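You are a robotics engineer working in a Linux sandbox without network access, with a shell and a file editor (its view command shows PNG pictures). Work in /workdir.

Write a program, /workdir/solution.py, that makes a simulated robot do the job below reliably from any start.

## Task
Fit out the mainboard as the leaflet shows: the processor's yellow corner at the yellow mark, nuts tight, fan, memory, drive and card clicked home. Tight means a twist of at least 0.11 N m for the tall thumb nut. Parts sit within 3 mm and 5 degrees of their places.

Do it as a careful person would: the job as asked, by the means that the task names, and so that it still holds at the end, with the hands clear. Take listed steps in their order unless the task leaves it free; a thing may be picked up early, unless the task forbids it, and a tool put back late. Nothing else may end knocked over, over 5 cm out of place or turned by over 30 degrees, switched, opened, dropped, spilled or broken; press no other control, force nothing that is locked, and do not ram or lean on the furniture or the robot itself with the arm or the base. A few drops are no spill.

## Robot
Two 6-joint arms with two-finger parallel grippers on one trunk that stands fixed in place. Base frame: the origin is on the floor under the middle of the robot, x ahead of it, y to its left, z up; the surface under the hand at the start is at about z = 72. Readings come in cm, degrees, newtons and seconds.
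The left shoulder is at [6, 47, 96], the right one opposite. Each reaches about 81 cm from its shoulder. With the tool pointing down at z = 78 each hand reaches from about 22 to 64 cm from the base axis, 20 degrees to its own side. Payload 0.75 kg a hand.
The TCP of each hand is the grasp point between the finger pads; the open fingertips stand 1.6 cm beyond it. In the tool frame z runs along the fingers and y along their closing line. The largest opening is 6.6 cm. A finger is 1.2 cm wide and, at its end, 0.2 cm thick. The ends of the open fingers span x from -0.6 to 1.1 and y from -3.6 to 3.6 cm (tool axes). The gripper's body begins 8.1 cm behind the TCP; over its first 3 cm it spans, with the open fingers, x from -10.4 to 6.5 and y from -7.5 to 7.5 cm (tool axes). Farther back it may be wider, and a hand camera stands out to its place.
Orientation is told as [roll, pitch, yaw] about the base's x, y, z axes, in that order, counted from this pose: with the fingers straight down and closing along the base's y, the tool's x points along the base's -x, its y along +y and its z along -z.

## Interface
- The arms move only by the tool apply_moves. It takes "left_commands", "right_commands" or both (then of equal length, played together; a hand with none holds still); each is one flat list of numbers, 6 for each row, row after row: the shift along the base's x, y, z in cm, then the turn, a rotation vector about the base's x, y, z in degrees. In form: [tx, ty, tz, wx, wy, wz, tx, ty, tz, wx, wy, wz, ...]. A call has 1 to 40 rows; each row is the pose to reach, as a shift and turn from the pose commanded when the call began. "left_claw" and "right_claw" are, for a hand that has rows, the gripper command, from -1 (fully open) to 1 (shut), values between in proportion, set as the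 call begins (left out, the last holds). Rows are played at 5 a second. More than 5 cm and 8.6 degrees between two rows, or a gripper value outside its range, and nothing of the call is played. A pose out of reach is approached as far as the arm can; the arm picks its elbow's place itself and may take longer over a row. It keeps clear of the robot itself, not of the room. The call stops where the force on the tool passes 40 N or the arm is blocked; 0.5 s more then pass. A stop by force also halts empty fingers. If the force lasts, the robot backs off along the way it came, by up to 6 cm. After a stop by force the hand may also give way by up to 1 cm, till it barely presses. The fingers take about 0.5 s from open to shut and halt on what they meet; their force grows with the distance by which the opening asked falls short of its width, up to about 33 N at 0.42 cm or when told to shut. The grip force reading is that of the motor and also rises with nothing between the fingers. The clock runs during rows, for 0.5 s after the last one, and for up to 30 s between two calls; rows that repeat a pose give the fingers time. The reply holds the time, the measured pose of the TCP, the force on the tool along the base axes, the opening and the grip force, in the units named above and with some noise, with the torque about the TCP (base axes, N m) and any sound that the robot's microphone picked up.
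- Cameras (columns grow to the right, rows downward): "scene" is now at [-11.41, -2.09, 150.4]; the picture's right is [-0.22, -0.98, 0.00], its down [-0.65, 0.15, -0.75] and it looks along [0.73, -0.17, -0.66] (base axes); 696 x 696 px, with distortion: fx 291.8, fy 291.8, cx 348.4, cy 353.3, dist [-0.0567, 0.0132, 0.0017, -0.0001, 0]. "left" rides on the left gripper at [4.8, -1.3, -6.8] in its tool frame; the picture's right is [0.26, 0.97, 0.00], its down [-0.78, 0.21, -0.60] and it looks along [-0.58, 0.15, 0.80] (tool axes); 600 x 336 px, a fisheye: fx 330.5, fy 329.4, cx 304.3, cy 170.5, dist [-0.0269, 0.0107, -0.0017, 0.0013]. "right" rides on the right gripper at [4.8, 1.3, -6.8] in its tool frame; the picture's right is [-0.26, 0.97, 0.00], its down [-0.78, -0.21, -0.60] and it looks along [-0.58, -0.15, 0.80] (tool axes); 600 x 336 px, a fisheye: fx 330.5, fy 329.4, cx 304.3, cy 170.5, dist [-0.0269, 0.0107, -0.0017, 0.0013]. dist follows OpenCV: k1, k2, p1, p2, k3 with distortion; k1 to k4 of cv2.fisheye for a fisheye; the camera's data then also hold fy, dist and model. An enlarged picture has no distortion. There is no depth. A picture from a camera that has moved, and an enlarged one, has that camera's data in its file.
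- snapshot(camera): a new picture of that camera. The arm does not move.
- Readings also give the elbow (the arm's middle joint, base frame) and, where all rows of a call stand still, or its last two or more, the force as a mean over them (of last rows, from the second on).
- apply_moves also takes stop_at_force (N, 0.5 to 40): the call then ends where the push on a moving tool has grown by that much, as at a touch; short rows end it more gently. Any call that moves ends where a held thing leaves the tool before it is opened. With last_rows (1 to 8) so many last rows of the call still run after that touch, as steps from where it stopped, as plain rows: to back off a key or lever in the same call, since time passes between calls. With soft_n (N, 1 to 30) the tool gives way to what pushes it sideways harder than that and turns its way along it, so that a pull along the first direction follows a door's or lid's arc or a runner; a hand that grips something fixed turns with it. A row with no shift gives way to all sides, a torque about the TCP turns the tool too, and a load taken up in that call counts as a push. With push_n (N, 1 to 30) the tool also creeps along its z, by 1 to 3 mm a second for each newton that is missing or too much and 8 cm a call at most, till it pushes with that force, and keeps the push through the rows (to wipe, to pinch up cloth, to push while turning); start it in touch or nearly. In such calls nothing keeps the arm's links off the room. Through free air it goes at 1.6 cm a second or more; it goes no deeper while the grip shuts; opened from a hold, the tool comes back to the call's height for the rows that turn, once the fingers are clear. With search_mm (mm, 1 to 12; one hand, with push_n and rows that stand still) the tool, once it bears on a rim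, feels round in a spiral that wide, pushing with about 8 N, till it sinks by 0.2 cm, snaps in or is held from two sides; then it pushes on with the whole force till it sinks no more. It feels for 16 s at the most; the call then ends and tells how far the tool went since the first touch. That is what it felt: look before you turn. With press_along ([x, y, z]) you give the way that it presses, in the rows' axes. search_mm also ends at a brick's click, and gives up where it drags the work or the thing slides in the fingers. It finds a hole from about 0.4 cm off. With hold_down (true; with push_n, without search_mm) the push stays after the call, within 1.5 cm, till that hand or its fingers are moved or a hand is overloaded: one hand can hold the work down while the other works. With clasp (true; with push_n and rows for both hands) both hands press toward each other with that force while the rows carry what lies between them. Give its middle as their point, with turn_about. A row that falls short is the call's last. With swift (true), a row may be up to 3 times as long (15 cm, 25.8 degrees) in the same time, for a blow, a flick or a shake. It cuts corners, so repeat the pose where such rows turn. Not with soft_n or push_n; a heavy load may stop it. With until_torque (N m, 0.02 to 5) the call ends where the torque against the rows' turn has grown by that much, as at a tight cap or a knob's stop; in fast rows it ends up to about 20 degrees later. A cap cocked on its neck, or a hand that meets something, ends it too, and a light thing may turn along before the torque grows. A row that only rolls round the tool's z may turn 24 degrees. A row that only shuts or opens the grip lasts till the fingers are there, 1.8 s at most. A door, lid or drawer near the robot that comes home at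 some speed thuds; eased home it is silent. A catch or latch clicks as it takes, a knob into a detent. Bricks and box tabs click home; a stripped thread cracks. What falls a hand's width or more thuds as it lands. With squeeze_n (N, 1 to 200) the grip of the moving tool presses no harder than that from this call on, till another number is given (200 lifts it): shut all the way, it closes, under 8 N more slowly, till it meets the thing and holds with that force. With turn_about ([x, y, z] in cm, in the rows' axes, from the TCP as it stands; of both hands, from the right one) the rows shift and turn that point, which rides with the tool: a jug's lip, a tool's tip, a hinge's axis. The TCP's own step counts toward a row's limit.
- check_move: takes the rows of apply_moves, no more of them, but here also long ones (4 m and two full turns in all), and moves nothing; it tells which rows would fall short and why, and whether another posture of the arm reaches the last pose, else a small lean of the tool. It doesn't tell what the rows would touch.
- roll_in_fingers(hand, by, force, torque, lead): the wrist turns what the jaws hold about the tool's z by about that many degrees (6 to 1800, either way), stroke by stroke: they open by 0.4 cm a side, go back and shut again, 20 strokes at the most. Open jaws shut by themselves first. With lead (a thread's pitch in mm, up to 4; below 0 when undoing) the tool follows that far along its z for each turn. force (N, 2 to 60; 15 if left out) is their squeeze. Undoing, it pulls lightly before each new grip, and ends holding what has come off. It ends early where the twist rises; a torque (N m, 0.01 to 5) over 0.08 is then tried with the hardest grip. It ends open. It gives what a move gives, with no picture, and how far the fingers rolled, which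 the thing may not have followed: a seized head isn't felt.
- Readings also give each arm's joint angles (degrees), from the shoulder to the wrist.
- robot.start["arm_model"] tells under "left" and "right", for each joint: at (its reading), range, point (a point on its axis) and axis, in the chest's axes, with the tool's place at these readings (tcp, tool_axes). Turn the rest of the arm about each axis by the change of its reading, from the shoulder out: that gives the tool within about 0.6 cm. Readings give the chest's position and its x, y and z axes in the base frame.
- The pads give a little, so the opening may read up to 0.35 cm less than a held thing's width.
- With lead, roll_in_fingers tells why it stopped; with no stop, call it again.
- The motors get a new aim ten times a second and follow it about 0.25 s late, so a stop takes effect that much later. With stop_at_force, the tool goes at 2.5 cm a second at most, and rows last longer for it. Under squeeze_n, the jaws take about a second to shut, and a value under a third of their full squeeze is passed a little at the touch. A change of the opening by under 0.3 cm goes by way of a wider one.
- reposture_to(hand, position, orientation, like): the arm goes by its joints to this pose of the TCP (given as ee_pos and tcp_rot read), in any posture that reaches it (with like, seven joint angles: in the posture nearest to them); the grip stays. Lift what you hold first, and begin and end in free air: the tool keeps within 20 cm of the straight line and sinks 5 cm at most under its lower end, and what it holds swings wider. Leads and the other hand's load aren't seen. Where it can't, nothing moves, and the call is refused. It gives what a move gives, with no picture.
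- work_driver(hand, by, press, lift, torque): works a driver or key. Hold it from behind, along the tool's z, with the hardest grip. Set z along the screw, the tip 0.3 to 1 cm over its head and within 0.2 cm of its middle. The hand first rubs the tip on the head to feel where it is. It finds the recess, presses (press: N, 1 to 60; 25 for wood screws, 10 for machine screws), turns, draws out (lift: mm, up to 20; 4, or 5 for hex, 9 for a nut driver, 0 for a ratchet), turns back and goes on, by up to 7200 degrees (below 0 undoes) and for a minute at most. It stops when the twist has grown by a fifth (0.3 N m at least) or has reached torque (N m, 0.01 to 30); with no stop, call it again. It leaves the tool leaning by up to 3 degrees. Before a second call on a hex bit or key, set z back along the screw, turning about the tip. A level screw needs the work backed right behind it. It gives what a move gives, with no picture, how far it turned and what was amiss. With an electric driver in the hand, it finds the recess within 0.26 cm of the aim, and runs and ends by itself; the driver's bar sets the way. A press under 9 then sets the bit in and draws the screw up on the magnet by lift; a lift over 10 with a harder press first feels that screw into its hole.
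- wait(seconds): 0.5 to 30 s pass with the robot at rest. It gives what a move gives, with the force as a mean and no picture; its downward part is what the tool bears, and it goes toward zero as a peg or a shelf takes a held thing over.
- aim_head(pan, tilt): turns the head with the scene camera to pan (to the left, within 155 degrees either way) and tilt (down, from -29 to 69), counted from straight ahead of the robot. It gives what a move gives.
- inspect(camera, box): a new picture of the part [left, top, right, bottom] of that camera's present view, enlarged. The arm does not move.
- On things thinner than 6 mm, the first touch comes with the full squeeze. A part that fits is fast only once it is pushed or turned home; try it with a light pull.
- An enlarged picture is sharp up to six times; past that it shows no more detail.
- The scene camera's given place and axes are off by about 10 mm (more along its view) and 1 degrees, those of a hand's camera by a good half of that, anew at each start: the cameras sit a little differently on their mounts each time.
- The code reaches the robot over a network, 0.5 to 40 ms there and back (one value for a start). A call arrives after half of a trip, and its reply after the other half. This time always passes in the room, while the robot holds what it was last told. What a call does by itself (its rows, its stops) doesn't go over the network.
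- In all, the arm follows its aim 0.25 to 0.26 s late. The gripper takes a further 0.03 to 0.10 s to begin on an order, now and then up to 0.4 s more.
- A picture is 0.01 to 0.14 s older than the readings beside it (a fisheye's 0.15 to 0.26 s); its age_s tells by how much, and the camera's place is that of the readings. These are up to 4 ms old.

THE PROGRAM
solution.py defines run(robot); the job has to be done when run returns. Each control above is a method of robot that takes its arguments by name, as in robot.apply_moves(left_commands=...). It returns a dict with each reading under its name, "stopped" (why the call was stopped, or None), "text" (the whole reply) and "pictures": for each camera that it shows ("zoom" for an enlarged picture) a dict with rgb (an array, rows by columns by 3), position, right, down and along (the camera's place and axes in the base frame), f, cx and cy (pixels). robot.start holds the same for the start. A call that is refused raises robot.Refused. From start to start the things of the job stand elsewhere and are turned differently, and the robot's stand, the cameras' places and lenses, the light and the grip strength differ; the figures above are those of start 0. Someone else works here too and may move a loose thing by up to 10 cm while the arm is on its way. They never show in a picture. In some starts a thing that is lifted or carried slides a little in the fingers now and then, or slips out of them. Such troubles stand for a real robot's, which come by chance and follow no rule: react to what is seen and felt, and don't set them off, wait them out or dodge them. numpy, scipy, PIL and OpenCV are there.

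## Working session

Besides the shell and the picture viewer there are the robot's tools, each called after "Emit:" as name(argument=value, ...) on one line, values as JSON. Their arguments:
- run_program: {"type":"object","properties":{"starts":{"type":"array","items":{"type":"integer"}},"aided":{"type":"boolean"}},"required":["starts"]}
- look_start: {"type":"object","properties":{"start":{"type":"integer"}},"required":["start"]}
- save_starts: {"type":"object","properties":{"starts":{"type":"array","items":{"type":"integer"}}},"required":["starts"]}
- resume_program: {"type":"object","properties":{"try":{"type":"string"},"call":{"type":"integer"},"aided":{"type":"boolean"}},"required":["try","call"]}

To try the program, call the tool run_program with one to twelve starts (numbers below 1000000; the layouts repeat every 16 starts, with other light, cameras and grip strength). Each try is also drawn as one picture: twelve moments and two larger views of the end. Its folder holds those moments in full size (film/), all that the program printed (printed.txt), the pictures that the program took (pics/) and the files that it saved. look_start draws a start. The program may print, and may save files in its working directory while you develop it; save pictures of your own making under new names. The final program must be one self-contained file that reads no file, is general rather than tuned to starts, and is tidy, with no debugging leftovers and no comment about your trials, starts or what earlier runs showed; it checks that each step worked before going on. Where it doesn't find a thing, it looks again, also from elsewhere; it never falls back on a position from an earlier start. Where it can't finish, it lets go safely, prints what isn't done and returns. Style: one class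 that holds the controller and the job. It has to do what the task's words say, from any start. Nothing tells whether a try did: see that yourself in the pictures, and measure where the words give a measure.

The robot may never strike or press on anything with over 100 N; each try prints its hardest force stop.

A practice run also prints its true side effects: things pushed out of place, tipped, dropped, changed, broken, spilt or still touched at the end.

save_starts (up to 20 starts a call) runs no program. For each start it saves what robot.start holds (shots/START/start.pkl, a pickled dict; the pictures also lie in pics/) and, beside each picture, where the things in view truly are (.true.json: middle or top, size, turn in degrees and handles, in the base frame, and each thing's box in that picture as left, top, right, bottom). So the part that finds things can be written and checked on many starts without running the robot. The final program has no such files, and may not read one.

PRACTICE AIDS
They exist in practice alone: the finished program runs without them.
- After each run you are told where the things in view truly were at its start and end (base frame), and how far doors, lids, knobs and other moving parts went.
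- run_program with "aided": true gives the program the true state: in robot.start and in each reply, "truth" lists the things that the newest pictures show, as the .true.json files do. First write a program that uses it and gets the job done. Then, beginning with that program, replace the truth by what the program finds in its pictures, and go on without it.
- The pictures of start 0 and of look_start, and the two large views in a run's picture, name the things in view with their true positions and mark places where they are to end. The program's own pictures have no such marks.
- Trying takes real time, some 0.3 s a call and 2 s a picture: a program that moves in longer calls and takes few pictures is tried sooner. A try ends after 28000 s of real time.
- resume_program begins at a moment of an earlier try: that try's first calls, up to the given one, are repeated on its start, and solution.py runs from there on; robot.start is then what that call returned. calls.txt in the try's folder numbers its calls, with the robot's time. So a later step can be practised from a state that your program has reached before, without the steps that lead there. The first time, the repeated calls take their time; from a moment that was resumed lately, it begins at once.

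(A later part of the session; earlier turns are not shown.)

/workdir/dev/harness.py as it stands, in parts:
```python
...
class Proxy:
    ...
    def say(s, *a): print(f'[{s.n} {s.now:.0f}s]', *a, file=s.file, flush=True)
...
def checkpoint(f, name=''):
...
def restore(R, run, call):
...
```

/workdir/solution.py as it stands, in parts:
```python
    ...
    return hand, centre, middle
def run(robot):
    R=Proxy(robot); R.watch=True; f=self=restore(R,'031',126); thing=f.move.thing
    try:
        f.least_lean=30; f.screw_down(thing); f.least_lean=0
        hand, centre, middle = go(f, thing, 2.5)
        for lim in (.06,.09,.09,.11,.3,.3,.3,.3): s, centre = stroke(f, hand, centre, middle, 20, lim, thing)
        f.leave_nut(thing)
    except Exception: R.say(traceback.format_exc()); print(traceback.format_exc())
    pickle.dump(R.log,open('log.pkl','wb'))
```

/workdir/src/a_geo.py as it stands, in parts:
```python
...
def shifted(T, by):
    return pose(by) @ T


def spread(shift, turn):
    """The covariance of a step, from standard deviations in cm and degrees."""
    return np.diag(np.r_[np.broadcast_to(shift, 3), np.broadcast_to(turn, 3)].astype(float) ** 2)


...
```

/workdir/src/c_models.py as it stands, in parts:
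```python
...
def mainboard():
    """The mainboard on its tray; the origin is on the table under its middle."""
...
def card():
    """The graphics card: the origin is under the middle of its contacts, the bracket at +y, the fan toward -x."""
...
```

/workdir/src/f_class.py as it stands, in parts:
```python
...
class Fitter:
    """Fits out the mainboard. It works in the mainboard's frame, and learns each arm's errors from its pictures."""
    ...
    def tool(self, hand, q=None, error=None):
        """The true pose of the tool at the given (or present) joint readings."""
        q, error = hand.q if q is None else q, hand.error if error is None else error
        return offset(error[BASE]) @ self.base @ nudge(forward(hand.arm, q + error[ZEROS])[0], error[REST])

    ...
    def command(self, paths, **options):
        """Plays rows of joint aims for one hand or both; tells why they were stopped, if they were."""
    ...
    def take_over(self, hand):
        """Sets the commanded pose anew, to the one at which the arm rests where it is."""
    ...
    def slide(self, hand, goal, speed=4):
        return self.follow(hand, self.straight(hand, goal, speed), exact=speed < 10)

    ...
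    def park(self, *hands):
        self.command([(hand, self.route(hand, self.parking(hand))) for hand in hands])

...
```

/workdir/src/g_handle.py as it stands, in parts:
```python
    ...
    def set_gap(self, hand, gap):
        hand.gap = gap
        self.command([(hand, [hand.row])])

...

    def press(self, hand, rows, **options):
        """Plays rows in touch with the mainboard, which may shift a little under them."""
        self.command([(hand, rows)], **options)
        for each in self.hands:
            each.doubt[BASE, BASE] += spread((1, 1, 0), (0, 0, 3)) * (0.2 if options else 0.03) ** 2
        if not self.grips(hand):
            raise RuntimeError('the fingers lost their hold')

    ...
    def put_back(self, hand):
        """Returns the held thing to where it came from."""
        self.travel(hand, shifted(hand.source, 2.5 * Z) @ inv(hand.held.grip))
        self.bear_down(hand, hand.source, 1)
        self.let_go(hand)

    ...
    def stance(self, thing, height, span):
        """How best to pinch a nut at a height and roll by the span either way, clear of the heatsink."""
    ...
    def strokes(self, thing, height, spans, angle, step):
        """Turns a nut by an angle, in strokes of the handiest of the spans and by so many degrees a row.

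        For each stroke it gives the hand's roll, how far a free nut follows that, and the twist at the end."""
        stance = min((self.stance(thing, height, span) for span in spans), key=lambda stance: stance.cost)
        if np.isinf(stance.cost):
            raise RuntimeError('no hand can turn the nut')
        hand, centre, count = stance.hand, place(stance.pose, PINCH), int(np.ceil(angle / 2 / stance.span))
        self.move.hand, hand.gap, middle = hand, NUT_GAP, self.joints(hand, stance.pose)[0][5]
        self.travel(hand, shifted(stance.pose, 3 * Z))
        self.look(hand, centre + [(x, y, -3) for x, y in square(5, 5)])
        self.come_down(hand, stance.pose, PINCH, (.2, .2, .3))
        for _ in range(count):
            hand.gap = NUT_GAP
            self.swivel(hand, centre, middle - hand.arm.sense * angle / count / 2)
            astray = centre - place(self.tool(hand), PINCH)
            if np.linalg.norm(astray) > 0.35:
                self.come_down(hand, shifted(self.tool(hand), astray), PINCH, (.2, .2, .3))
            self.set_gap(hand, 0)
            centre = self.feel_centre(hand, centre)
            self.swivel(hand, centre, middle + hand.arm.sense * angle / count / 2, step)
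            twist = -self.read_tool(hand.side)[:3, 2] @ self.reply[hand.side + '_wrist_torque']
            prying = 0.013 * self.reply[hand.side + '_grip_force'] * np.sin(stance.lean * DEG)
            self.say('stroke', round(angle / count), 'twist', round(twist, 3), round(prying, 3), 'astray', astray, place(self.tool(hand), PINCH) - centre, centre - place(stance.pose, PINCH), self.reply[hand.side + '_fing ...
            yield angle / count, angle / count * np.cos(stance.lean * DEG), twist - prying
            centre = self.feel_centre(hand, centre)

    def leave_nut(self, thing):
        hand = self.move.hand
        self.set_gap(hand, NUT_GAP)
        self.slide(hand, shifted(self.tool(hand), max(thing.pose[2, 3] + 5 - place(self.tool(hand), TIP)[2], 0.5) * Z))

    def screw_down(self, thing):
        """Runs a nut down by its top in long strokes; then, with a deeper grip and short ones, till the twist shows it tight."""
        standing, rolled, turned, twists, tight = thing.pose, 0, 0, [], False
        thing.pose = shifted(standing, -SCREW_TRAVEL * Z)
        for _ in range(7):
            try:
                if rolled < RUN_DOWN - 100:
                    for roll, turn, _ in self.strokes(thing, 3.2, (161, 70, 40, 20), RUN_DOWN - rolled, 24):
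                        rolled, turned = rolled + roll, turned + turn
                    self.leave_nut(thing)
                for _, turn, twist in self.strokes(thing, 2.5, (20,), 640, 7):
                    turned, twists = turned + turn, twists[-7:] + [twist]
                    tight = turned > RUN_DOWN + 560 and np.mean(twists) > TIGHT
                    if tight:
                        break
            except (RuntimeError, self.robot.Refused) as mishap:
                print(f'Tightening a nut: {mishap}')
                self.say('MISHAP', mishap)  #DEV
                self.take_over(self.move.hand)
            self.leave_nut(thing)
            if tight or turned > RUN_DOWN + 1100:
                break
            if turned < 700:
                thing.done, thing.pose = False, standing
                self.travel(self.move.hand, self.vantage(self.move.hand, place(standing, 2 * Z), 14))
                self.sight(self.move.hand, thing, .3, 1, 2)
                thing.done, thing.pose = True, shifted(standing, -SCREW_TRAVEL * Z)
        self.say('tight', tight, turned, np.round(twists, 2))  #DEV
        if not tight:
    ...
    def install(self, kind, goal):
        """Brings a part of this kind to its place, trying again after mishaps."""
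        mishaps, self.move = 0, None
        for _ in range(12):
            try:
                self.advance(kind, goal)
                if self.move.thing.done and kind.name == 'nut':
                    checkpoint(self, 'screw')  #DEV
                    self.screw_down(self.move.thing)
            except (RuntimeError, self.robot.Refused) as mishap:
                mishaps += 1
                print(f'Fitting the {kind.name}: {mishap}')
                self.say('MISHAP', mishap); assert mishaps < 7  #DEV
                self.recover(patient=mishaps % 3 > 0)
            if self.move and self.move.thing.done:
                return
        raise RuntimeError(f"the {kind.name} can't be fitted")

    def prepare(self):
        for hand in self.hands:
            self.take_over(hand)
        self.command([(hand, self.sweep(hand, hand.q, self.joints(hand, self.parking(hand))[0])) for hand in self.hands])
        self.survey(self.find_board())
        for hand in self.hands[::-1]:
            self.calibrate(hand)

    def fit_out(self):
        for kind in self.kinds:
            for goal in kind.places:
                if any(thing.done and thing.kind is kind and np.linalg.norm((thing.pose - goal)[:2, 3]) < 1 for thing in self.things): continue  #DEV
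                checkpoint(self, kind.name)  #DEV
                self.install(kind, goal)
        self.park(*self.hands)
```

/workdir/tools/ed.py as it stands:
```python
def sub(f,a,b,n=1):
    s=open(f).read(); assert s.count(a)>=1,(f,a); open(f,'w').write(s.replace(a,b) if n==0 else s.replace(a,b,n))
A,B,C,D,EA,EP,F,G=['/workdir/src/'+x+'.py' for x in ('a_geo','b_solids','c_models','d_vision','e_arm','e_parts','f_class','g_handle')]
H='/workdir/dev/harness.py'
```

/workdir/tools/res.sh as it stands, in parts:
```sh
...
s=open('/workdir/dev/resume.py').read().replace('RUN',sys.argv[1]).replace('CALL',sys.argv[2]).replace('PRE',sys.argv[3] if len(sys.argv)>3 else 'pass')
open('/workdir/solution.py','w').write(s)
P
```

```bash
cd /workdir; export OMP_NUM_THREADS=1 OPENBLAS_NUM_THREADS=1
cat > /tmp/e.py <<'E'
exec(open('/workdir/tools/ed.py').read())
sub(G,"prying = 0.013 * self.reply[hand.side + '_grip_force'] * np.sin(stance.lean * DEG)","prying = 0.022 * self.reply[hand.side + '_grip_force'] * np.sin(stance.lean * DEG) ** 2")
sub(G,'''                    tight = turned > RUN_DOWN + 560 and np.mean(twists) > TIGHT
                    if tight:
''','''                    tight = turned > RUN_DOWN + 400 + 600 * (1 - turn / roll) * 4 and np.mean(twists) > TIGHT
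                    if tight or turned > RUN_DOWN + 950:
''')
sub(G,"for _, turn, twist in self.strokes(thing, 2.5, (20,), 640, 7)","for roll, turn, twist in self.strokes(thing, 2.5, (20,), 640, 7)")
sub(G,"RUN_DOWN + 400 + 600 * (1 - turn / roll) * 4","RUN_DOWN + 520 + 2000 * (1 - turn / roll)")
sub(G,"if tight or turned > RUN_DOWN + 1100:","if tight or turned > RUN_DOWN + 950:")
sub(G,'''        self.command([(hand, rows)], **options)
        for each in self.hands:
            each.doubt[BASE, BASE] += spread((1, 1, 0), (0, 0, 3)) * (0.2 if options else 0.03) ** 2
''','''        self.command([(hand, rows)], **options)
        self.doubt_board(0.2 if options else 0.03)
''')
sub(G,'''    def press(self, hand, rows, **options):
        """Plays rows in touch with the mainboard, which may shift a little under them."""
''','''    def doubt_board(self, shift):
        """Allows for the mainboard having slid by about so much."""
        for hand in self.hands:
            hand.doubt[BASE, BASE] += spread((1, 1, 0), (0, 0, 3)) * shift ** 2

    def press(self, hand, rows, **options):
        """Plays rows in touch with the mainboard."""
''')
sub(G,'''        self.set_gap(hand, NUT_GAP)
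        self.slide(hand, shifted(self.tool(hand), max(''','''        self.set_gap(hand, NUT_GAP)
        self.doubt_board(0.12)
        self.slide(hand, shifted(self.tool(hand), max(''')
E
python /tmp/e.py; cat dev/t28.py; cat dev/t17.py
```

```text
# the survey on stored pictures, then plans
exec(open('/workdir/dev/fake.py').read().split("if __name__")[0])
os.makedirs('/tmp/fake',exist_ok=True); os.chdir('/tmp/fake')
def pic(f): c=json.load(open(f[:-4]+'.json')); c['rgb']=cv2.imread(f)[...,::-1]; return c
for k in map(int,sys.argv[1:]):
    d=glob.glob(f'/workdir/runs/02[78]_start{k}')[0]; R=Fake(k%16); Zs=sorted(glob.glob(d+'/pics/*zoom.png'))
    R.snapshot=lambda camera: dict(pictures={'scene':pic(sorted(glob.glob(d+'/pics/*scene.png'))[-1])})
    R.inspect=lambda camera,box: dict(pictures={'zoom':pic(Zs.pop(0))})
    f=Fitter(Proxy(R)); log=[]; f.say=lambda *a: log.append(a); t0=time.time()
    b=[t for t in truth_of(k) if t['name']=='test mainboard'][0]['centre']; s=''
    try: f.survey(f.find_board())
    except Exception as e: s+=repr(e)+str(log[-3:])
    sc=[a[-1] for a in log if a[0]=='search']
    for t in f.things:
        if t.pose is None: continue
        C=np.array([np.array(x['centre'])-[b[0],b[1],72] for x in truth_of(k) if KIND.get(x['name'])==t.kind.name]); e=C-place(t.pose,t.form.centre); e=e[np.linalg.norm(e,axis=1).argmin()]
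        if np.linalg.norm(e)>.25: s+=f' {t.kind.name} {e}'
    print(k,f'{log[0][1]:.2f}',step_to(inv(f.base),pose((b[0],b[1],72)))[[0,1,5]],sc,s,round(time.time()-t0),flush=True)
    pickle.dump([t.pose for t in f.things],open(f'/workdir/dev/found_{k%16}.pkl','wb'))
exec(open('/workdir/dev/fake.py').read().split("if __name__")[0])
os.makedirs('/tmp/fake',exist_ok=True); os.chdir('/tmp/fake')
for k in map(int,sys.argv[1:]):
    f=aided_start(Proxy(Fake(k))); out=[]; t0=time.time(); f.say=lambda *a:None
    P=pickle.load(open(f'/workdir/dev/found_{k}.pkl','rb'))
    if all(p is not None for p in P):
        for t,p in zip(f.things,P): t.pose=p
    for kind in f.kinds:
        for goal in kind.places:
            s=kind.name[:4]+' '
            for i in range(3):
                m=f.move=min((f.plan(t,goal) for t in f.things if t.kind is kind and not t.done),key=lambda m:m.cost); t=m.thing
                if np.isinf(m.cost): s+='NONE'; break
                s+=f'{m.hand.side[0]}{m.grasp.pitch}'+(f'/{m.grasp.shift}' if m.grasp.shift else '')+(f'sk{m.skew}' if m.skew else '')+f'({m.cost:.1f})'; t.pose=m.to
                if m.meeting is not None: s+=f'=H{m.regrasp.pitch}/{m.regrasp.shift}'
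                if m.last: break
                s+=f'>{m.to[0,3]:.0f},{m.to[1,3]:.0f}>'
            t.pose=goal; t.done=True
            if kind.name=='nut':
                try: h,T=f.stance(t); s+=f'[{h.side[0]}{np.degrees(np.arccos(-T[2,2])):.0f}]'
                except RuntimeError: s+='[NOSTANCE]'
                t.pose=shifted(goal,-.43*Z)
            out.append(s)
    print(k,' | '.join(out),round(time.time()-t0,1),flush=True)
```

```bash
cd /workdir; export OMP_NUM_THREADS=1 OPENBLAS_NUM_THREADS=1; cat > /tmp/e.py <<'E'
exec(open('/workdir/tools/ed.py').read())
sub(G,'''                if self.move.thing.done and kind.name == 'nut':
''','''                if getattr(self, 'no_screw', 0): pass  #DEV
                if self.move.thing.done and kind.name == 'nut':
''')
sub(G,'''                if getattr(self, 'no_screw', 0): pass  #DEV
''','')
sub(G,'''        standing, rolled, turned, twists, tight = thing.pose, 0, 0, [], False
''','''        if getattr(self, 'no_screw', 0): return  #DEV
        standing, rolled, turned, twists, tight = thing.pose, 0, 0, [], False
''')
sub(G,'''                checkpoint(self, kind.name)  #DEV
''','''                if kind.name not in getattr(self, 'only', [kind.name]): continue  #DEV
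                checkpoint(self, kind.name)  #DEV
''')
sub(G,'''                self.install(kind, goal)
        self.park(*self.hands)
''','''                self.install(kind, goal)

    def withdraw(self):
        """Sets down whatever is still held, and takes both hands away."""
        for hand in self.hands:
            try:
                if hand.held:
                    self.take_over(hand)
                    self.put_back(hand)
                self.set_gap(hand, max(hand.gap, hand.grasp.gap if hand.grasp else OPEN))
                self.park(hand)
            except Exception as mishap:
                print(f'Withdrawing the {hand.side} hand: {mishap}')

    def run(self):
        try:
            self.prepare()
            self.fit_out()
        except Exception as failure:
            print(f'Giving up: {failure}')
            self.say(traceback.format_exc())  #DEV
        self.withdraw()
        missing = [thing.kind.name for thing in self.things if not thing.done]
        print('Not fitted: ' + ', '.join(missing) if missing else 'All parts are fitted.')
''')
s=open(G).read().replace('except (RuntimeError, self.robot.Refused) as mishap','except Exception as mishap').replace("self.say('MISHAP', mishap)","self.say('MISHAP', mishap if isinstance(mishap, RuntimeError) else traceback.format_exc())")
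open(G,'w').write(s)
E
python /tmp/e.py
cat > tools/build.py <<'E'
import glob, re
head = '''"""Fits out a mainboard with two arms: processor, heatsink, thumb nuts, fan, memory, drive and graphics card.

The parts are modelled as convex solids and found by fitting their edges to pictures. The mainboard, seen by the
hands' cameras, serves to learn each arm's errors. A planner picks for every part the hand and the grasp, and, where
no hand can both take and fit it, a detour by way of the table or from hand to hand.
"""
'''
text = head + ''.join(l for f in sorted(glob.glob('/workdir/src/[a-y]_*.py')) for l in open(f) if not l.rstrip().endswith('#DEV'))
text += '\n\ndef run(robot):\n    Fitter(robot).run()\n'
text = re.sub(r'\n{4,}', '\n\n\n', text)
compile(text, 'solution.py', 'exec')
open('/workdir/solution.py', 'w').write(text)
print(len(text.split('\n')), 'lines')
E
cat > tools/dev.sh <<'E'
#!/bin/bash
# dev.sh 'python statements on f'
python - "$@" <<'P'
import sys
open('/workdir/solution.py','w').write(f'''exec(open('/workdir/dev/harness.py').read())
def run(robot):
    R=Proxy(robot); R.say('wall', time.strftime('%X')); f=Fitter(R); {sys.argv[1] if len(sys.argv)>1 else 'pass'}
    f.run(); R.say('wall', time.strftime('%X'))
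    pickle.dump(R.log,open('log.pkl','wb'))
''')
P
E
chmod +x tools/dev.sh
cat > dev/resume.py <<'E'
exec(open('/workdir/dev/harness.py').read())
def run(robot):
    R=Proxy(robot); f=restore(R,'RUN',CALL); f.prepare=lambda: None
    PRE
    f.run(); R.say('wall', time.strftime('%X'))
    pickle.dump(R.log,open('log.pkl','wb'))
E
python tools/build.py; python -m pyflakes solution.py 2>&1 | head; tools/dev.sh "f.only=['card']"; cat solution.py
```

```text
1635 lines
python3.13: No module named pyflakes
exec(open('/workdir/dev/harness.py').read())
def run(robot):
    R=Proxy(robot); R.say('wall', time.strftime('%X')); f=Fitter(R); f.only=['card']
    f.run(); R.say('wall', time.strftime('%X'))
    pickle.dump(R.log,open('log.pkl','wb'))
```

Emit:
run_program(starts=[33], aided=true)

```text
start 33: the program ran to its end; ended at 123 s after 56 calls; force stops 0; side effects: none; picture: runs/040_start33/film.png
truly, at the start (base frame, cm): processor middle [42.0, 11.0, 74.4], turned -90.0 degrees; finned heatsink middle [45.5, 28.8, 74.6], turned 136.0 degrees; tall thumb nut middle [29.5, 12.1, 73.9], turned 116.0 degrees; tall thumb nut middle [39.5, 16.5, 75.1], turned 81.0 degrees; tall thumb nut middle [36.4, 18.8, 75.1], turned 89.0 degrees; tall thumb nut middle [32.7, 26.7, 75.1], turned 159.0 degrees; white heatsink fan middle [50.5, 11.0, 73.9], turned -90.0 degrees; red memory stick middle [34.9, -31.5, 75.0], turned -180.0 degrees; red memory stick middle [39.9, -31.5, 75.0], turned -180.0 degrees; plug-in drive middle [37.5, -43.0, 75.0], turned -90.0 degrees; graphics card middle [48.5, -41.2, 74.0], turned -165.0 degrees; test mainboard middle [45.3, -8.0, 75.6], turned -90.0 degrees; blue kit board middle [43.5, -8.0, 73.2], turned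 -90.0 degrees; mainboard leaflet middle [68.5, 4.0, 85.7], turned -90.0 degrees
truly, at the end (base frame, cm): processor middle [42.0, 11.0, 74.4], turned -90.0 degrees; finned heatsink middle [45.5, 28.8, 74.6], turned 136.0 degrees; tall thumb nut middle [29.5, 12.1, 73.9], turned 116.0 degrees; tall thumb nut middle [39.5, 16.5, 75.1], turned 81.0 degrees; tall thumb nut middle [36.4, 18.8, 75.1], turned 89.0 degrees; tall thumb nut middle [32.7, 26.7, 75.1], turned 159.0 degrees; white heatsink fan middle [50.5, 11.0, 73.9], turned -90.0 degrees; red memory stick middle [34.9, -31.5, 75.0], turned -180.0 degrees; red memory stick middle [39.9, -31.5, 75.0], turned -180.0 degrees; plug-in drive middle [37.5, -43.0, 75.0], turned -90.0 degrees; graphics card middle [37.8, -4.5, 78.9], turned -90.0 degrees; blue brush middle [32.0, 66.3, 72.3], turned -82.0 degrees; laptop battery middle [33.0, -69.0, 72.8], turned -89.0 degrees; plastic spudger middle [36.0, 66.0, 72.2], turned -94.0 degrees; solid state drive middle [42.0, -65.0, 72.7], turned -92.0 degrees; alcohol pad middle [44.0, 65.0, 73.4], turned -90.0 degrees
Not fitted: processor, heatsink, nut, nut, nut, nut, fan, stick, stick, drive
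```

Emit:
run_program(starts=[34], aided=true)

```text
start 34: the program ran to its end; ended at 137 s after 62 calls; force stops 0; side effects: none; picture: runs/041_start34/film.png
truly, at the start (base frame, cm): processor middle [47.0, 21.0, 74.4], turned -90.0 degrees; finned heatsink middle [53.7, 40.1, 74.6], turned -72.0 degrees; tall thumb nut middle [34.7, 21.3, 73.9], turned -133.0 degrees; tall thumb nut middle [42.4, 24.2, 75.1], turned -109.0 degrees; tall thumb nut middle [44.2, 29.6, 75.1], turned -151.0 degrees; tall thumb nut middle [33.4, 39.2, 73.9], turned 175.0 degrees; white heatsink fan middle [55.5, 21.0, 73.9], turned -90.0 degrees; red memory stick middle [39.9, -21.5, 75.0], turned -180.0 degrees; red memory stick middle [44.9, -21.5, 75.0], turned -180.0 degrees; plug-in drive middle [42.5, -33.0, 75.0], turned -90.0 degrees; graphics card middle [51.7, -26.4, 74.9], turned -95.0 degrees; test mainboard middle [50.3, 2.0, 75.6], turned -90.0 degrees; blue kit board middle [48.5, 2.0, 73.2], turned -90.0 degrees
truly, at the end (base frame, cm): processor middle [47.0, 21.0, 74.4], turned -90.0 degrees; finned heatsink middle [53.7, 40.1, 74.6], turned -72.0 degrees; tall thumb nut middle [34.7, 21.3, 73.9], turned -133.0 degrees; tall thumb nut middle [42.4, 24.2, 75.1], turned -109.0 degrees; tall thumb nut middle [44.2, 29.6, 75.1], turned -151.0 degrees; tall thumb nut middle [33.4, 39.2, 73.9], turned 175.0 degrees; white heatsink fan middle [55.5, 21.0, 73.9], turned -90.0 degrees; red memory stick middle [39.9, -21.5, 75.0], turned -180.0 degrees; red memory stick middle [44.9, -21.5, 75.0], turned -180.0 degrees; plug-in drive middle [42.5, -33.0, 75.0], turned -90.0 degrees; graphics card middle [42.8, 5.5, 78.9],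 turned -90.0 degrees; laptop battery middle [38.0, -59.0, 72.8], turned -89.0 degrees; solid state drive middle [47.0, -55.0, 72.7], turned -92.0 degrees; blue parts tray middle [42.5, -66.0, 72.9], turned -90.0 degrees; solid state drive middle [47.0, -66.5, 72.7], turned -87.0 degrees; blue brush middle [37.0, 76.3, 72.3], turned -82.0 degrees
Not fitted: processor, heatsink, nut, nut, nut, nut, fan, stick, stick, drive
```

```bash
cd /workdir; for r in 040 041; do grep -v "    follow" runs/$r*/log.txt | grep -v "took over" | cut -c1-220 | head -90; done
```

```text
[0 0s] wall 04:35:20
[4 6s] board 0.292659644372968
[7 6s] search processor [-3.  29.   1.2] 1 0.38
[7 6s] found [-3.33 19.02  2.23] [-0.   -0.39 -0.26]
[7 6s] search heatsink [-3.  29.   1.2] 1 0.41
[7 6s] found [ 0.24 36.83  1.24] [-0.19 -0.31 45.97]
[7 6s] search nut [-3.  29.   1.2] 1 0.53
[7 6s] found [-12.58  34.73   1.2 ] [-0.11  0.09 -0.55]
[7 6s] search nut [-3.  29.   1.2] 1 0.47
[7 6s] found [-5.77 24.52  1.2 ] [-0.09  0.04 -0.32]
[7 6s] search nut [-3.  29.   1.2] 1 0.43
[7 6s] found [-15.78  20.12   0.  ] [-0.06 -0.04 -0.21]
[7 6s] search nut [-3.  29.   1.2] 1 0.51
[7 6s] found [-8.87 26.83  1.2 ] [-0.11  0.07  0.27]
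[7 6s] search fan [-3.  29.   1.2] 1 0.35
[7 6s] found [ 5.26 19.02  1.21] [ 0.08 -0.07 -0.08]
[7 6s] search stick [ -3.  -29.    1.2] 1 0.41
[7 6s] found [-10.34 -23.49   1.2 ] [ -0.    -0.   -90.03]
[7 6s] search stick [ -3.  -29.    1.2] 1 0.35
[7 6s] found [ -5.32 -23.51   1.2 ] [ -0.    -0.   -90.12]
[7 6s] search drive [ -3.  -29.    1.2] 1 0.34
[7 6s] found [ -7.81 -35.01   1.2 ] [0.   0.   2.07]
[7 6s] search card [ -3.  -29.    1.2] 1 0.14
[7 6s] search card [ -3.  -29.    1.2] 2 0.39
[7 6s] found [  3.67 -36.72   2.78] [-59.22 -75.77 -58.1 ]
[10 32s] learn 0.72 1070 [ 0.4   0.53 -0.65 -0.03  0.11 -0.1 ]
[11 32s] learn 0.8 4813 [ 0.08 -0.13  0.13  0.08 -2.09  0.47]
[13 37s] learn 0.82 4936 [-0.11 -0.09 -0.    0.    0.17 -0.01]
[17 48s] learn 0.85 931 [ 0.54 -0.75 -1.87 -0.31  0.67  0.45]
[18 48s] learn 0.83 5067 [-1.02  0.18 -0.29 -2.82  4.35  4.95]
[20 54s] learn 0.83 6046 [-0.   -0.29  0.13 -0.57 -0.   -0.28]
[20 54s] checkpoint card
[20 54s] PLAN card right 9.5 pitch 0 1.6 skew 0.0 True (np.int64(10), np.float64(-1.6))
[23 63s] sight card False [(0.7, 0.15), (0.68, 0.14)] 685 [-0.46 -0.    0.06  1.18  0.44  0.73]
[25 66s] sight card False [(0.86, 0.25), (0.86, 0.25)] 657 [-0.07  0.02  0.03 -0.13 -1.12  0.12]
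[26 68s] at grasp [-0.19 -0.04  0.03 -0.04  0.17  0.08]
[27 70s] gap 6.14 33.1
[29 72s] sight card False [(0.84, 0.18), (0.84, 0.18)] 654 [ 0.06  0.06  0.01 -0.26  0.1  -0.06]
[31 77s] learn 0.69 1741 [ 0.31 -0.32 -0.1  -0.56 -0.87 -0.55]
[31 77s] sight card True [(0.73, 0.15), (0.73, 0.15)] 669 [-0.11 -0.02 -0.02 -0.07  0.17  0.  ]
[33 83s] learn 0.78 4731 [ 0.16 -0.22  0.23 -0.39 -0.4   0.06]
[33 83s] sight card True [(0.86, 0.19), (0.86, 0.19)] 566 [-0.06  0.04 -0.22  0.12 -0.47  0.07]
[35 86s] learn 0.77 4931 [-0.02  0.01 -0.05  0.06  0.04 -0.05]
[35 86s] sight card True [(0.87, 0.23), (0.88, 0.23)] 793 [ 0.02 -0.02 -0.06  0.21  0.13 -0.15]
[37 88s] learn 0.83 6624 [ 0.07  0.01 -0.05 -0.04 -0.22 -0.06]
[37 88s] sight card True [(0.9, 0.29), (0.9, 0.29)] 999 [ 0.07 -0.01  0.01  0.45 -0.27  0.41]
[38 92s] at grasp [-0.03 -0.    0.09 -0.   -0.22  0.02]
[39 92s] gap 1.49 32.7
[43 99s] learn 0.75 3336 [-0.09 -0.03  0.03 -0.07  0.19  0.06]
[43 99s] sight card True [(0.81, 0.18), (0.81, 0.18)] 913 [-0.04  0.    0.04 -0.32  1.39 -0.04]
[45 104s] learn 0.84 1987 [ 0.18  0.05  0.03  0.38 -0.46  0.08]
[45 104s] sight card True [(0.88, 0.13), (0.88, 0.13)] 1012 [ 0.04 -0.01 -0.01  0.45 -0.39  0.01]
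[47 107s] learn 0.8 1128 [ 0.02 -0.03 -0.02  0.06 -0.17 -0.1 ]
[47 107s] sight card True [(0.88, 0.14), (0.88, 0.14)] 998 [ 0.01 -0.1   0.    0.5  -0.09 -0.05]
[47 107s] settled [ 0.02  0.09 -0.02 -0.55  0.11  0.15]
[47 107s] checkpoint lined
[48 110s] apply_moves ['heard: snap']
[48 110s] down 1 [-0.04  0.23 -0.07  0.43  0.06 -0.13] [7.6, -11.4, 10.4]
[52 114s] learn 0.81 1543 [-0.02  0.08 -0.06  0.02 -0.01  0.22]
[52 114s] sight card True [(0.89, 0.2), (0.89, 0.2)] 1061 [-0.05  0.11 -0.01  0.33  0.64 -0.4 ]
[52 114s] sits [-0.03 -0.1   0.08 -0.09  0.6  -0.28]
[56 123s] wall 04:38:38
[0 0s] wall 04:39:32
[4 6s] board 0.2897503604824014
[7 6s] search processor [-3.  29.   1.2] 1 0.36
[7 6s] found [-3.31 19.03  2.24] [ 0.09 -0.45 -0.28]
[7 6s] search heatsink [-3.  29.   1.2] 1 0.45
[7 6s] found [ 3.42 38.14  1.24] [ 0.36 -0.18 18.65]
[7 6s] search nut [-3.  29.   1.2] 1 0.49
[7 6s] found [-7.86 22.24  1.2 ] [-0.09 -0.06  0.3 ]
[7 6s] search nut [-3.  29.   1.2] 1 0.49
[7 6s] found [-6.05 27.64  1.2 ] [-0.06 -0.06  0.88]
[7 6s] search nut [-3.  29.   1.2] 1 0.46
[7 6s] found [-15.57  19.34   0.  ] [-0.06 -0.08 -0.77]
[7 6s] search nut [-3.  29.   1.2] 1 0.38
[7 6s] found [-16.87  37.25   0.  ] [ 0.07 -0.02  1.11]
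[7 6s] search fan [-3.  29.   1.2] 1 0.43
[7 6s] found [ 5.27 19.04  1.2 ] [ 0.01 -0.07 -0.17]
[7 6s] search stick [ -3.  -29.    1.2] 1 0.43
[7 6s] found [-10.31 -23.49   1.2 ] [ -0.    -0.   -90.09]
[7 6s] search stick [ -3.  -29.    1.2] 1 0.42
[7 6s] found [ -5.28 -23.5    1.2 ] [ -0.    -0.   -90.18]
[7 6s] search drive [ -3.  -29.    1.2] 1 0.4
[7 6s] found [ -7.78 -35.01   1.2 ] [0.   0.   0.41]
[7 6s] search card [ -3.  -29.    1.2] 1 0.16
[7 6s] search card [ -3.  -29.    1.2] 2 0.39
[7 6s] found [  4.54 -29.26   4.59] [  -2.32 -108.37   -5.4 ]
[10 32s] learn 0.66 1140 [-0.22 -0.15  0.37  0.41  0.26 -0.2 ]
[11 32s] learn 0.79 4821 [-0.55 -0.45  0.02 -0.52  0.05  0.6 ]
[13 38s] learn 0.84 5209 [ 0.05  0.02  0.02  0.15 -0.25  0.1 ]
[17 49s] learn 0.69 1071 [ 0.31  0.08 -0.34  0.33  0.05  0.08]
[18 49s] learn 0.78 5105 [-0.26 -0.26  0.02  0.99 -0.66 -2.45]
[20 55s] learn 0.79 5292 [-0.    0.07  0.03 -0.15  0.05  0.04]
[20 55s] checkpoint card
[20 55s] PLAN card right 9.4 pitch 5 1.6 skew 0.0 True (np.int64(5), np.float64(-1.6))
[23 65s] sight card False [(0.78, 0.21), (0.79, 0.21)] 663 [-0.14 -0.03  0.06 -0.66  1.06 -0.52]
[25 67s] sight card False [(0.88, 0.21), (0.88, 0.21)] 665 [ 0.04  0.05 -0.05 -0.01  0.82  0.05]
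[32 80s] at grasp [ 0.    0.07 -0.08  0.23 -0.16 -0.17]
[33 82s] gap 6.13 32.6
[35 84s] learn 0.83 3444 [-0.01 -0.2   0.18  0.01  0.11 -0.1 ]
[35 84s] sight card True [(0.88, 0.18), (0.88, 0.21)] 675 [-0.06  0.17  0.   -0.19 -0.98  0.32]
[37 90s] sight card False [(0.72, 0.2), (0.72, 0.2)] 668 [-0.11  0.   -0.06  1.06 -0.05 -0.04]
[39 96s] learn 0.71 2089 [ 0.12 -0.02  0.03  0.02 -0.45 -0.13]
[39 96s] sight card True [(0.85, 0.35), (0.85, 0.37)] 700 [-0.01  0.02  0.2  -0.14  0.08 -0.63]
[41 99s] learn 0.71 2021 [-0.07  0.08 -0.08  0.07 -0.08  0.17]
[41 99s] sight card True [(0.84, 0.37), (0.84, 0.37)] 830 [ 0.03  0.    0.05 -0.05  0.17  0.01]
[43 102s] learn 0.67 1627 [ 0.14 -0.03  0.08  0.05 -0.62  0.07]
[43 102s] sight card True [(0.82, 0.4), (0.82, 0.4)] 1082 [ 0.17 -0.04  0.04 -0.46 -0.58  0.82]
[44 105s] at grasp [ 0.07 -0.    0.07  0.04  0.24  0.15]
[45 106s] gap 1.49 33.2
[49 113s] learn 0.68 1296 [ 0.02  0.02  0.03  0.03 -0.23 -0.  ]
[49 113s] sight card True [(0.81, 0.26), (0.81, 0.25)] 1017 [-0.09  0.01 -0.01  0.16  0.74 -0.72]
[51 118s] learn 0.84 2132 [ 0.05 -0.04  0.12  0.03  0.06  0.08]
[51 118s] sight card True [(0.8, 0.13), (0.79, 0.13)] 1051 [ 0.07 -0.01  0.06 -0.06 -0.76 -0.06]
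[53 121s] learn 0.58 1209 [-0.02 -0.02 -0.03 -0.42  0.33  0.02]
[53 121s] sight card True [(0.69, 0.11), (0.7, 0.11)] 1031 [-0.1  -0.02 -0.01  0.28  0.87 -0.1 ]
[53 121s] settled [ 0.32 -0.08  0.22 -0.91 -0.76  0.41]
[53 121s] checkpoint lined
[54 124s] apply_moves ['heard: snap']
[54 124s] down 1 [-0.03  0.22 -0.06  0.42  0.07 -0.1 ] [5.0, -8.0, 6.1]
[58 129s] learn 0.78 1487 [ 0.02  0.04 -0.06  0.05 -0.01 -0.04]
[58 129s] sight card True [(0.81, 0.3), (0.81, 0.3)] 1094 [ 0.03  0.15  0.02  0.32 -0.38  0.28]
[58 129s] sits [ 0.06 -0.09  0.09 -0.15 -0.5   0.27]
[62 137s] wall 04:42:43
```

```bash
cd /workdir; export OMP_NUM_THREADS=1 OPENBLAS_NUM_THREADS=1; tools/dev.sh "R.watch=False"; (sleep 200; top -b -n 2 | head -15 > /tmp/top.txt) > /dev/null 2>&1 &
cd /workdir; nohup python dev/t28.py $(seq 16 31) > /tmp/t28.txt 2>&1 &
```

```text
(no output)
```

Emit:
run_program(starts=[43], aided=true)

```text
start 43: the program ran to its end; ended at 2261 s after 1026 calls; force stops 0; side effects: none; picture: runs/042_start43/film.png
truly, at the start (base frame, cm): processor middle [47.0, 11.0, 74.4], turned -90.0 degrees; finned heatsink middle [52.2, 32.5, 74.4], turned -103.0 degrees; tall thumb nut middle [42.3, 7.4, 75.1], turned -114.0 degrees; tall thumb nut middle [40.8, 13.2, 75.1], turned -100.0 degrees; tall thumb nut middle [37.6, 18.3, 75.1], turned -99.0 degrees; tall thumb nut middle [40.6, 29.3, 75.1], turned -167.0 degrees; white heatsink fan middle [53.8, 11.7, 73.9], turned -69.0 degrees; red memory stick middle [39.9, -31.5, 75.0], turned 180.0 degrees; red memory stick middle [44.9, -31.5, 75.0], turned 180.0 degrees; plug-in drive middle [42.5, -43.0, 75.0], turned -90.0 degrees; graphics card middle [53.9, -41.0, 74.7], turned 102.0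 degrees; blue kit board middle [48.5, -8.0, 73.2], turned -90.0 degrees; test mainboard middle [50.3, -8.0, 75.6], turned -90.0 degrees
truly, at the end (base frame, cm): finned heatsink middle [53.3, -6.6, 77.5], turned 87.0 degrees; tall thumb nut middle [56.1, -10.6, 78.4], turned 4.0 degrees; tall thumb nut middle [50.4, -2.6, 78.5], turned 98.0 degrees; tall thumb nut middle [52.9, -1.1, 76.2], turned -83.0 degrees; tall thumb nut middle [56.4, -2.8, 78.4], turned 131.0 degrees; white heatsink fan middle [53.8, 11.7, 73.9], turned -69.0 degrees; red memory stick middle [39.9, -31.5, 75.0], turned 180.0 degrees; red memory stick middle [44.9, -31.5, 75.0], turned 180.0 degrees; plug-in drive middle [42.5, -43.0, 75.0], turned -90.0 degrees; graphics card middle [53.9, -41.3, 74.7], turned 102.0 degrees; blue brush middle [37.0, 66.3, 72.3], turned -82.0 degrees; plastic spudger middle [41.0, 66.0, 72.2], turned -94.0 degrees; alcohol pad middle [49.0, 65.0, 73.4], turned -90.0 degrees; laptop battery middle [38.0, -69.0, 72.8], turned -89.0 degrees; solid state drive middle [47.0, -65.0, 72.7], turned -92.0 degrees
Fitting the processor: stopped in row 9 (left hand): the held thing left the tool; the commanded pose is now the measured one
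Fitting the heatsink: stopped in row 9 (left hand): the held thing left the tool; the commanded pose is now the measured one
Tightening a nut: the fingers slid off the nut
The twist doesn't show for sure that a nut is tight.
Fitting the nut: the nut doesn't go home
Fitting the nut: the nut doesn't go home
Fitting the nut: the nut doesn't go home
Fitting the nut: the nut doesn't go home
Fitting the nut: the nut doesn't go home
Fitting the nut: the nut doesn't go home
Tightening a nut: the fingers slid off the nut
Fitting the nut: the nut isn't where it was
Fitting the nut: the nut doesn't go home
The twist doesn't show for sure that a nut is tight.
Fitting the nut: no hand can get at the nut
Fitting the nut: the nut isn't where it was
Fitting the nut: the nut isn't where it was
Fitting the nut: the nut isn't where it was
Fitting the nut: the nut isn't where it was
Fitting the nut: the nut isn't where it was
Fitting the nut: the nut isn't where it was
Giving up: 
Not fitted: nut, fan, stick, stick, drive, card
```

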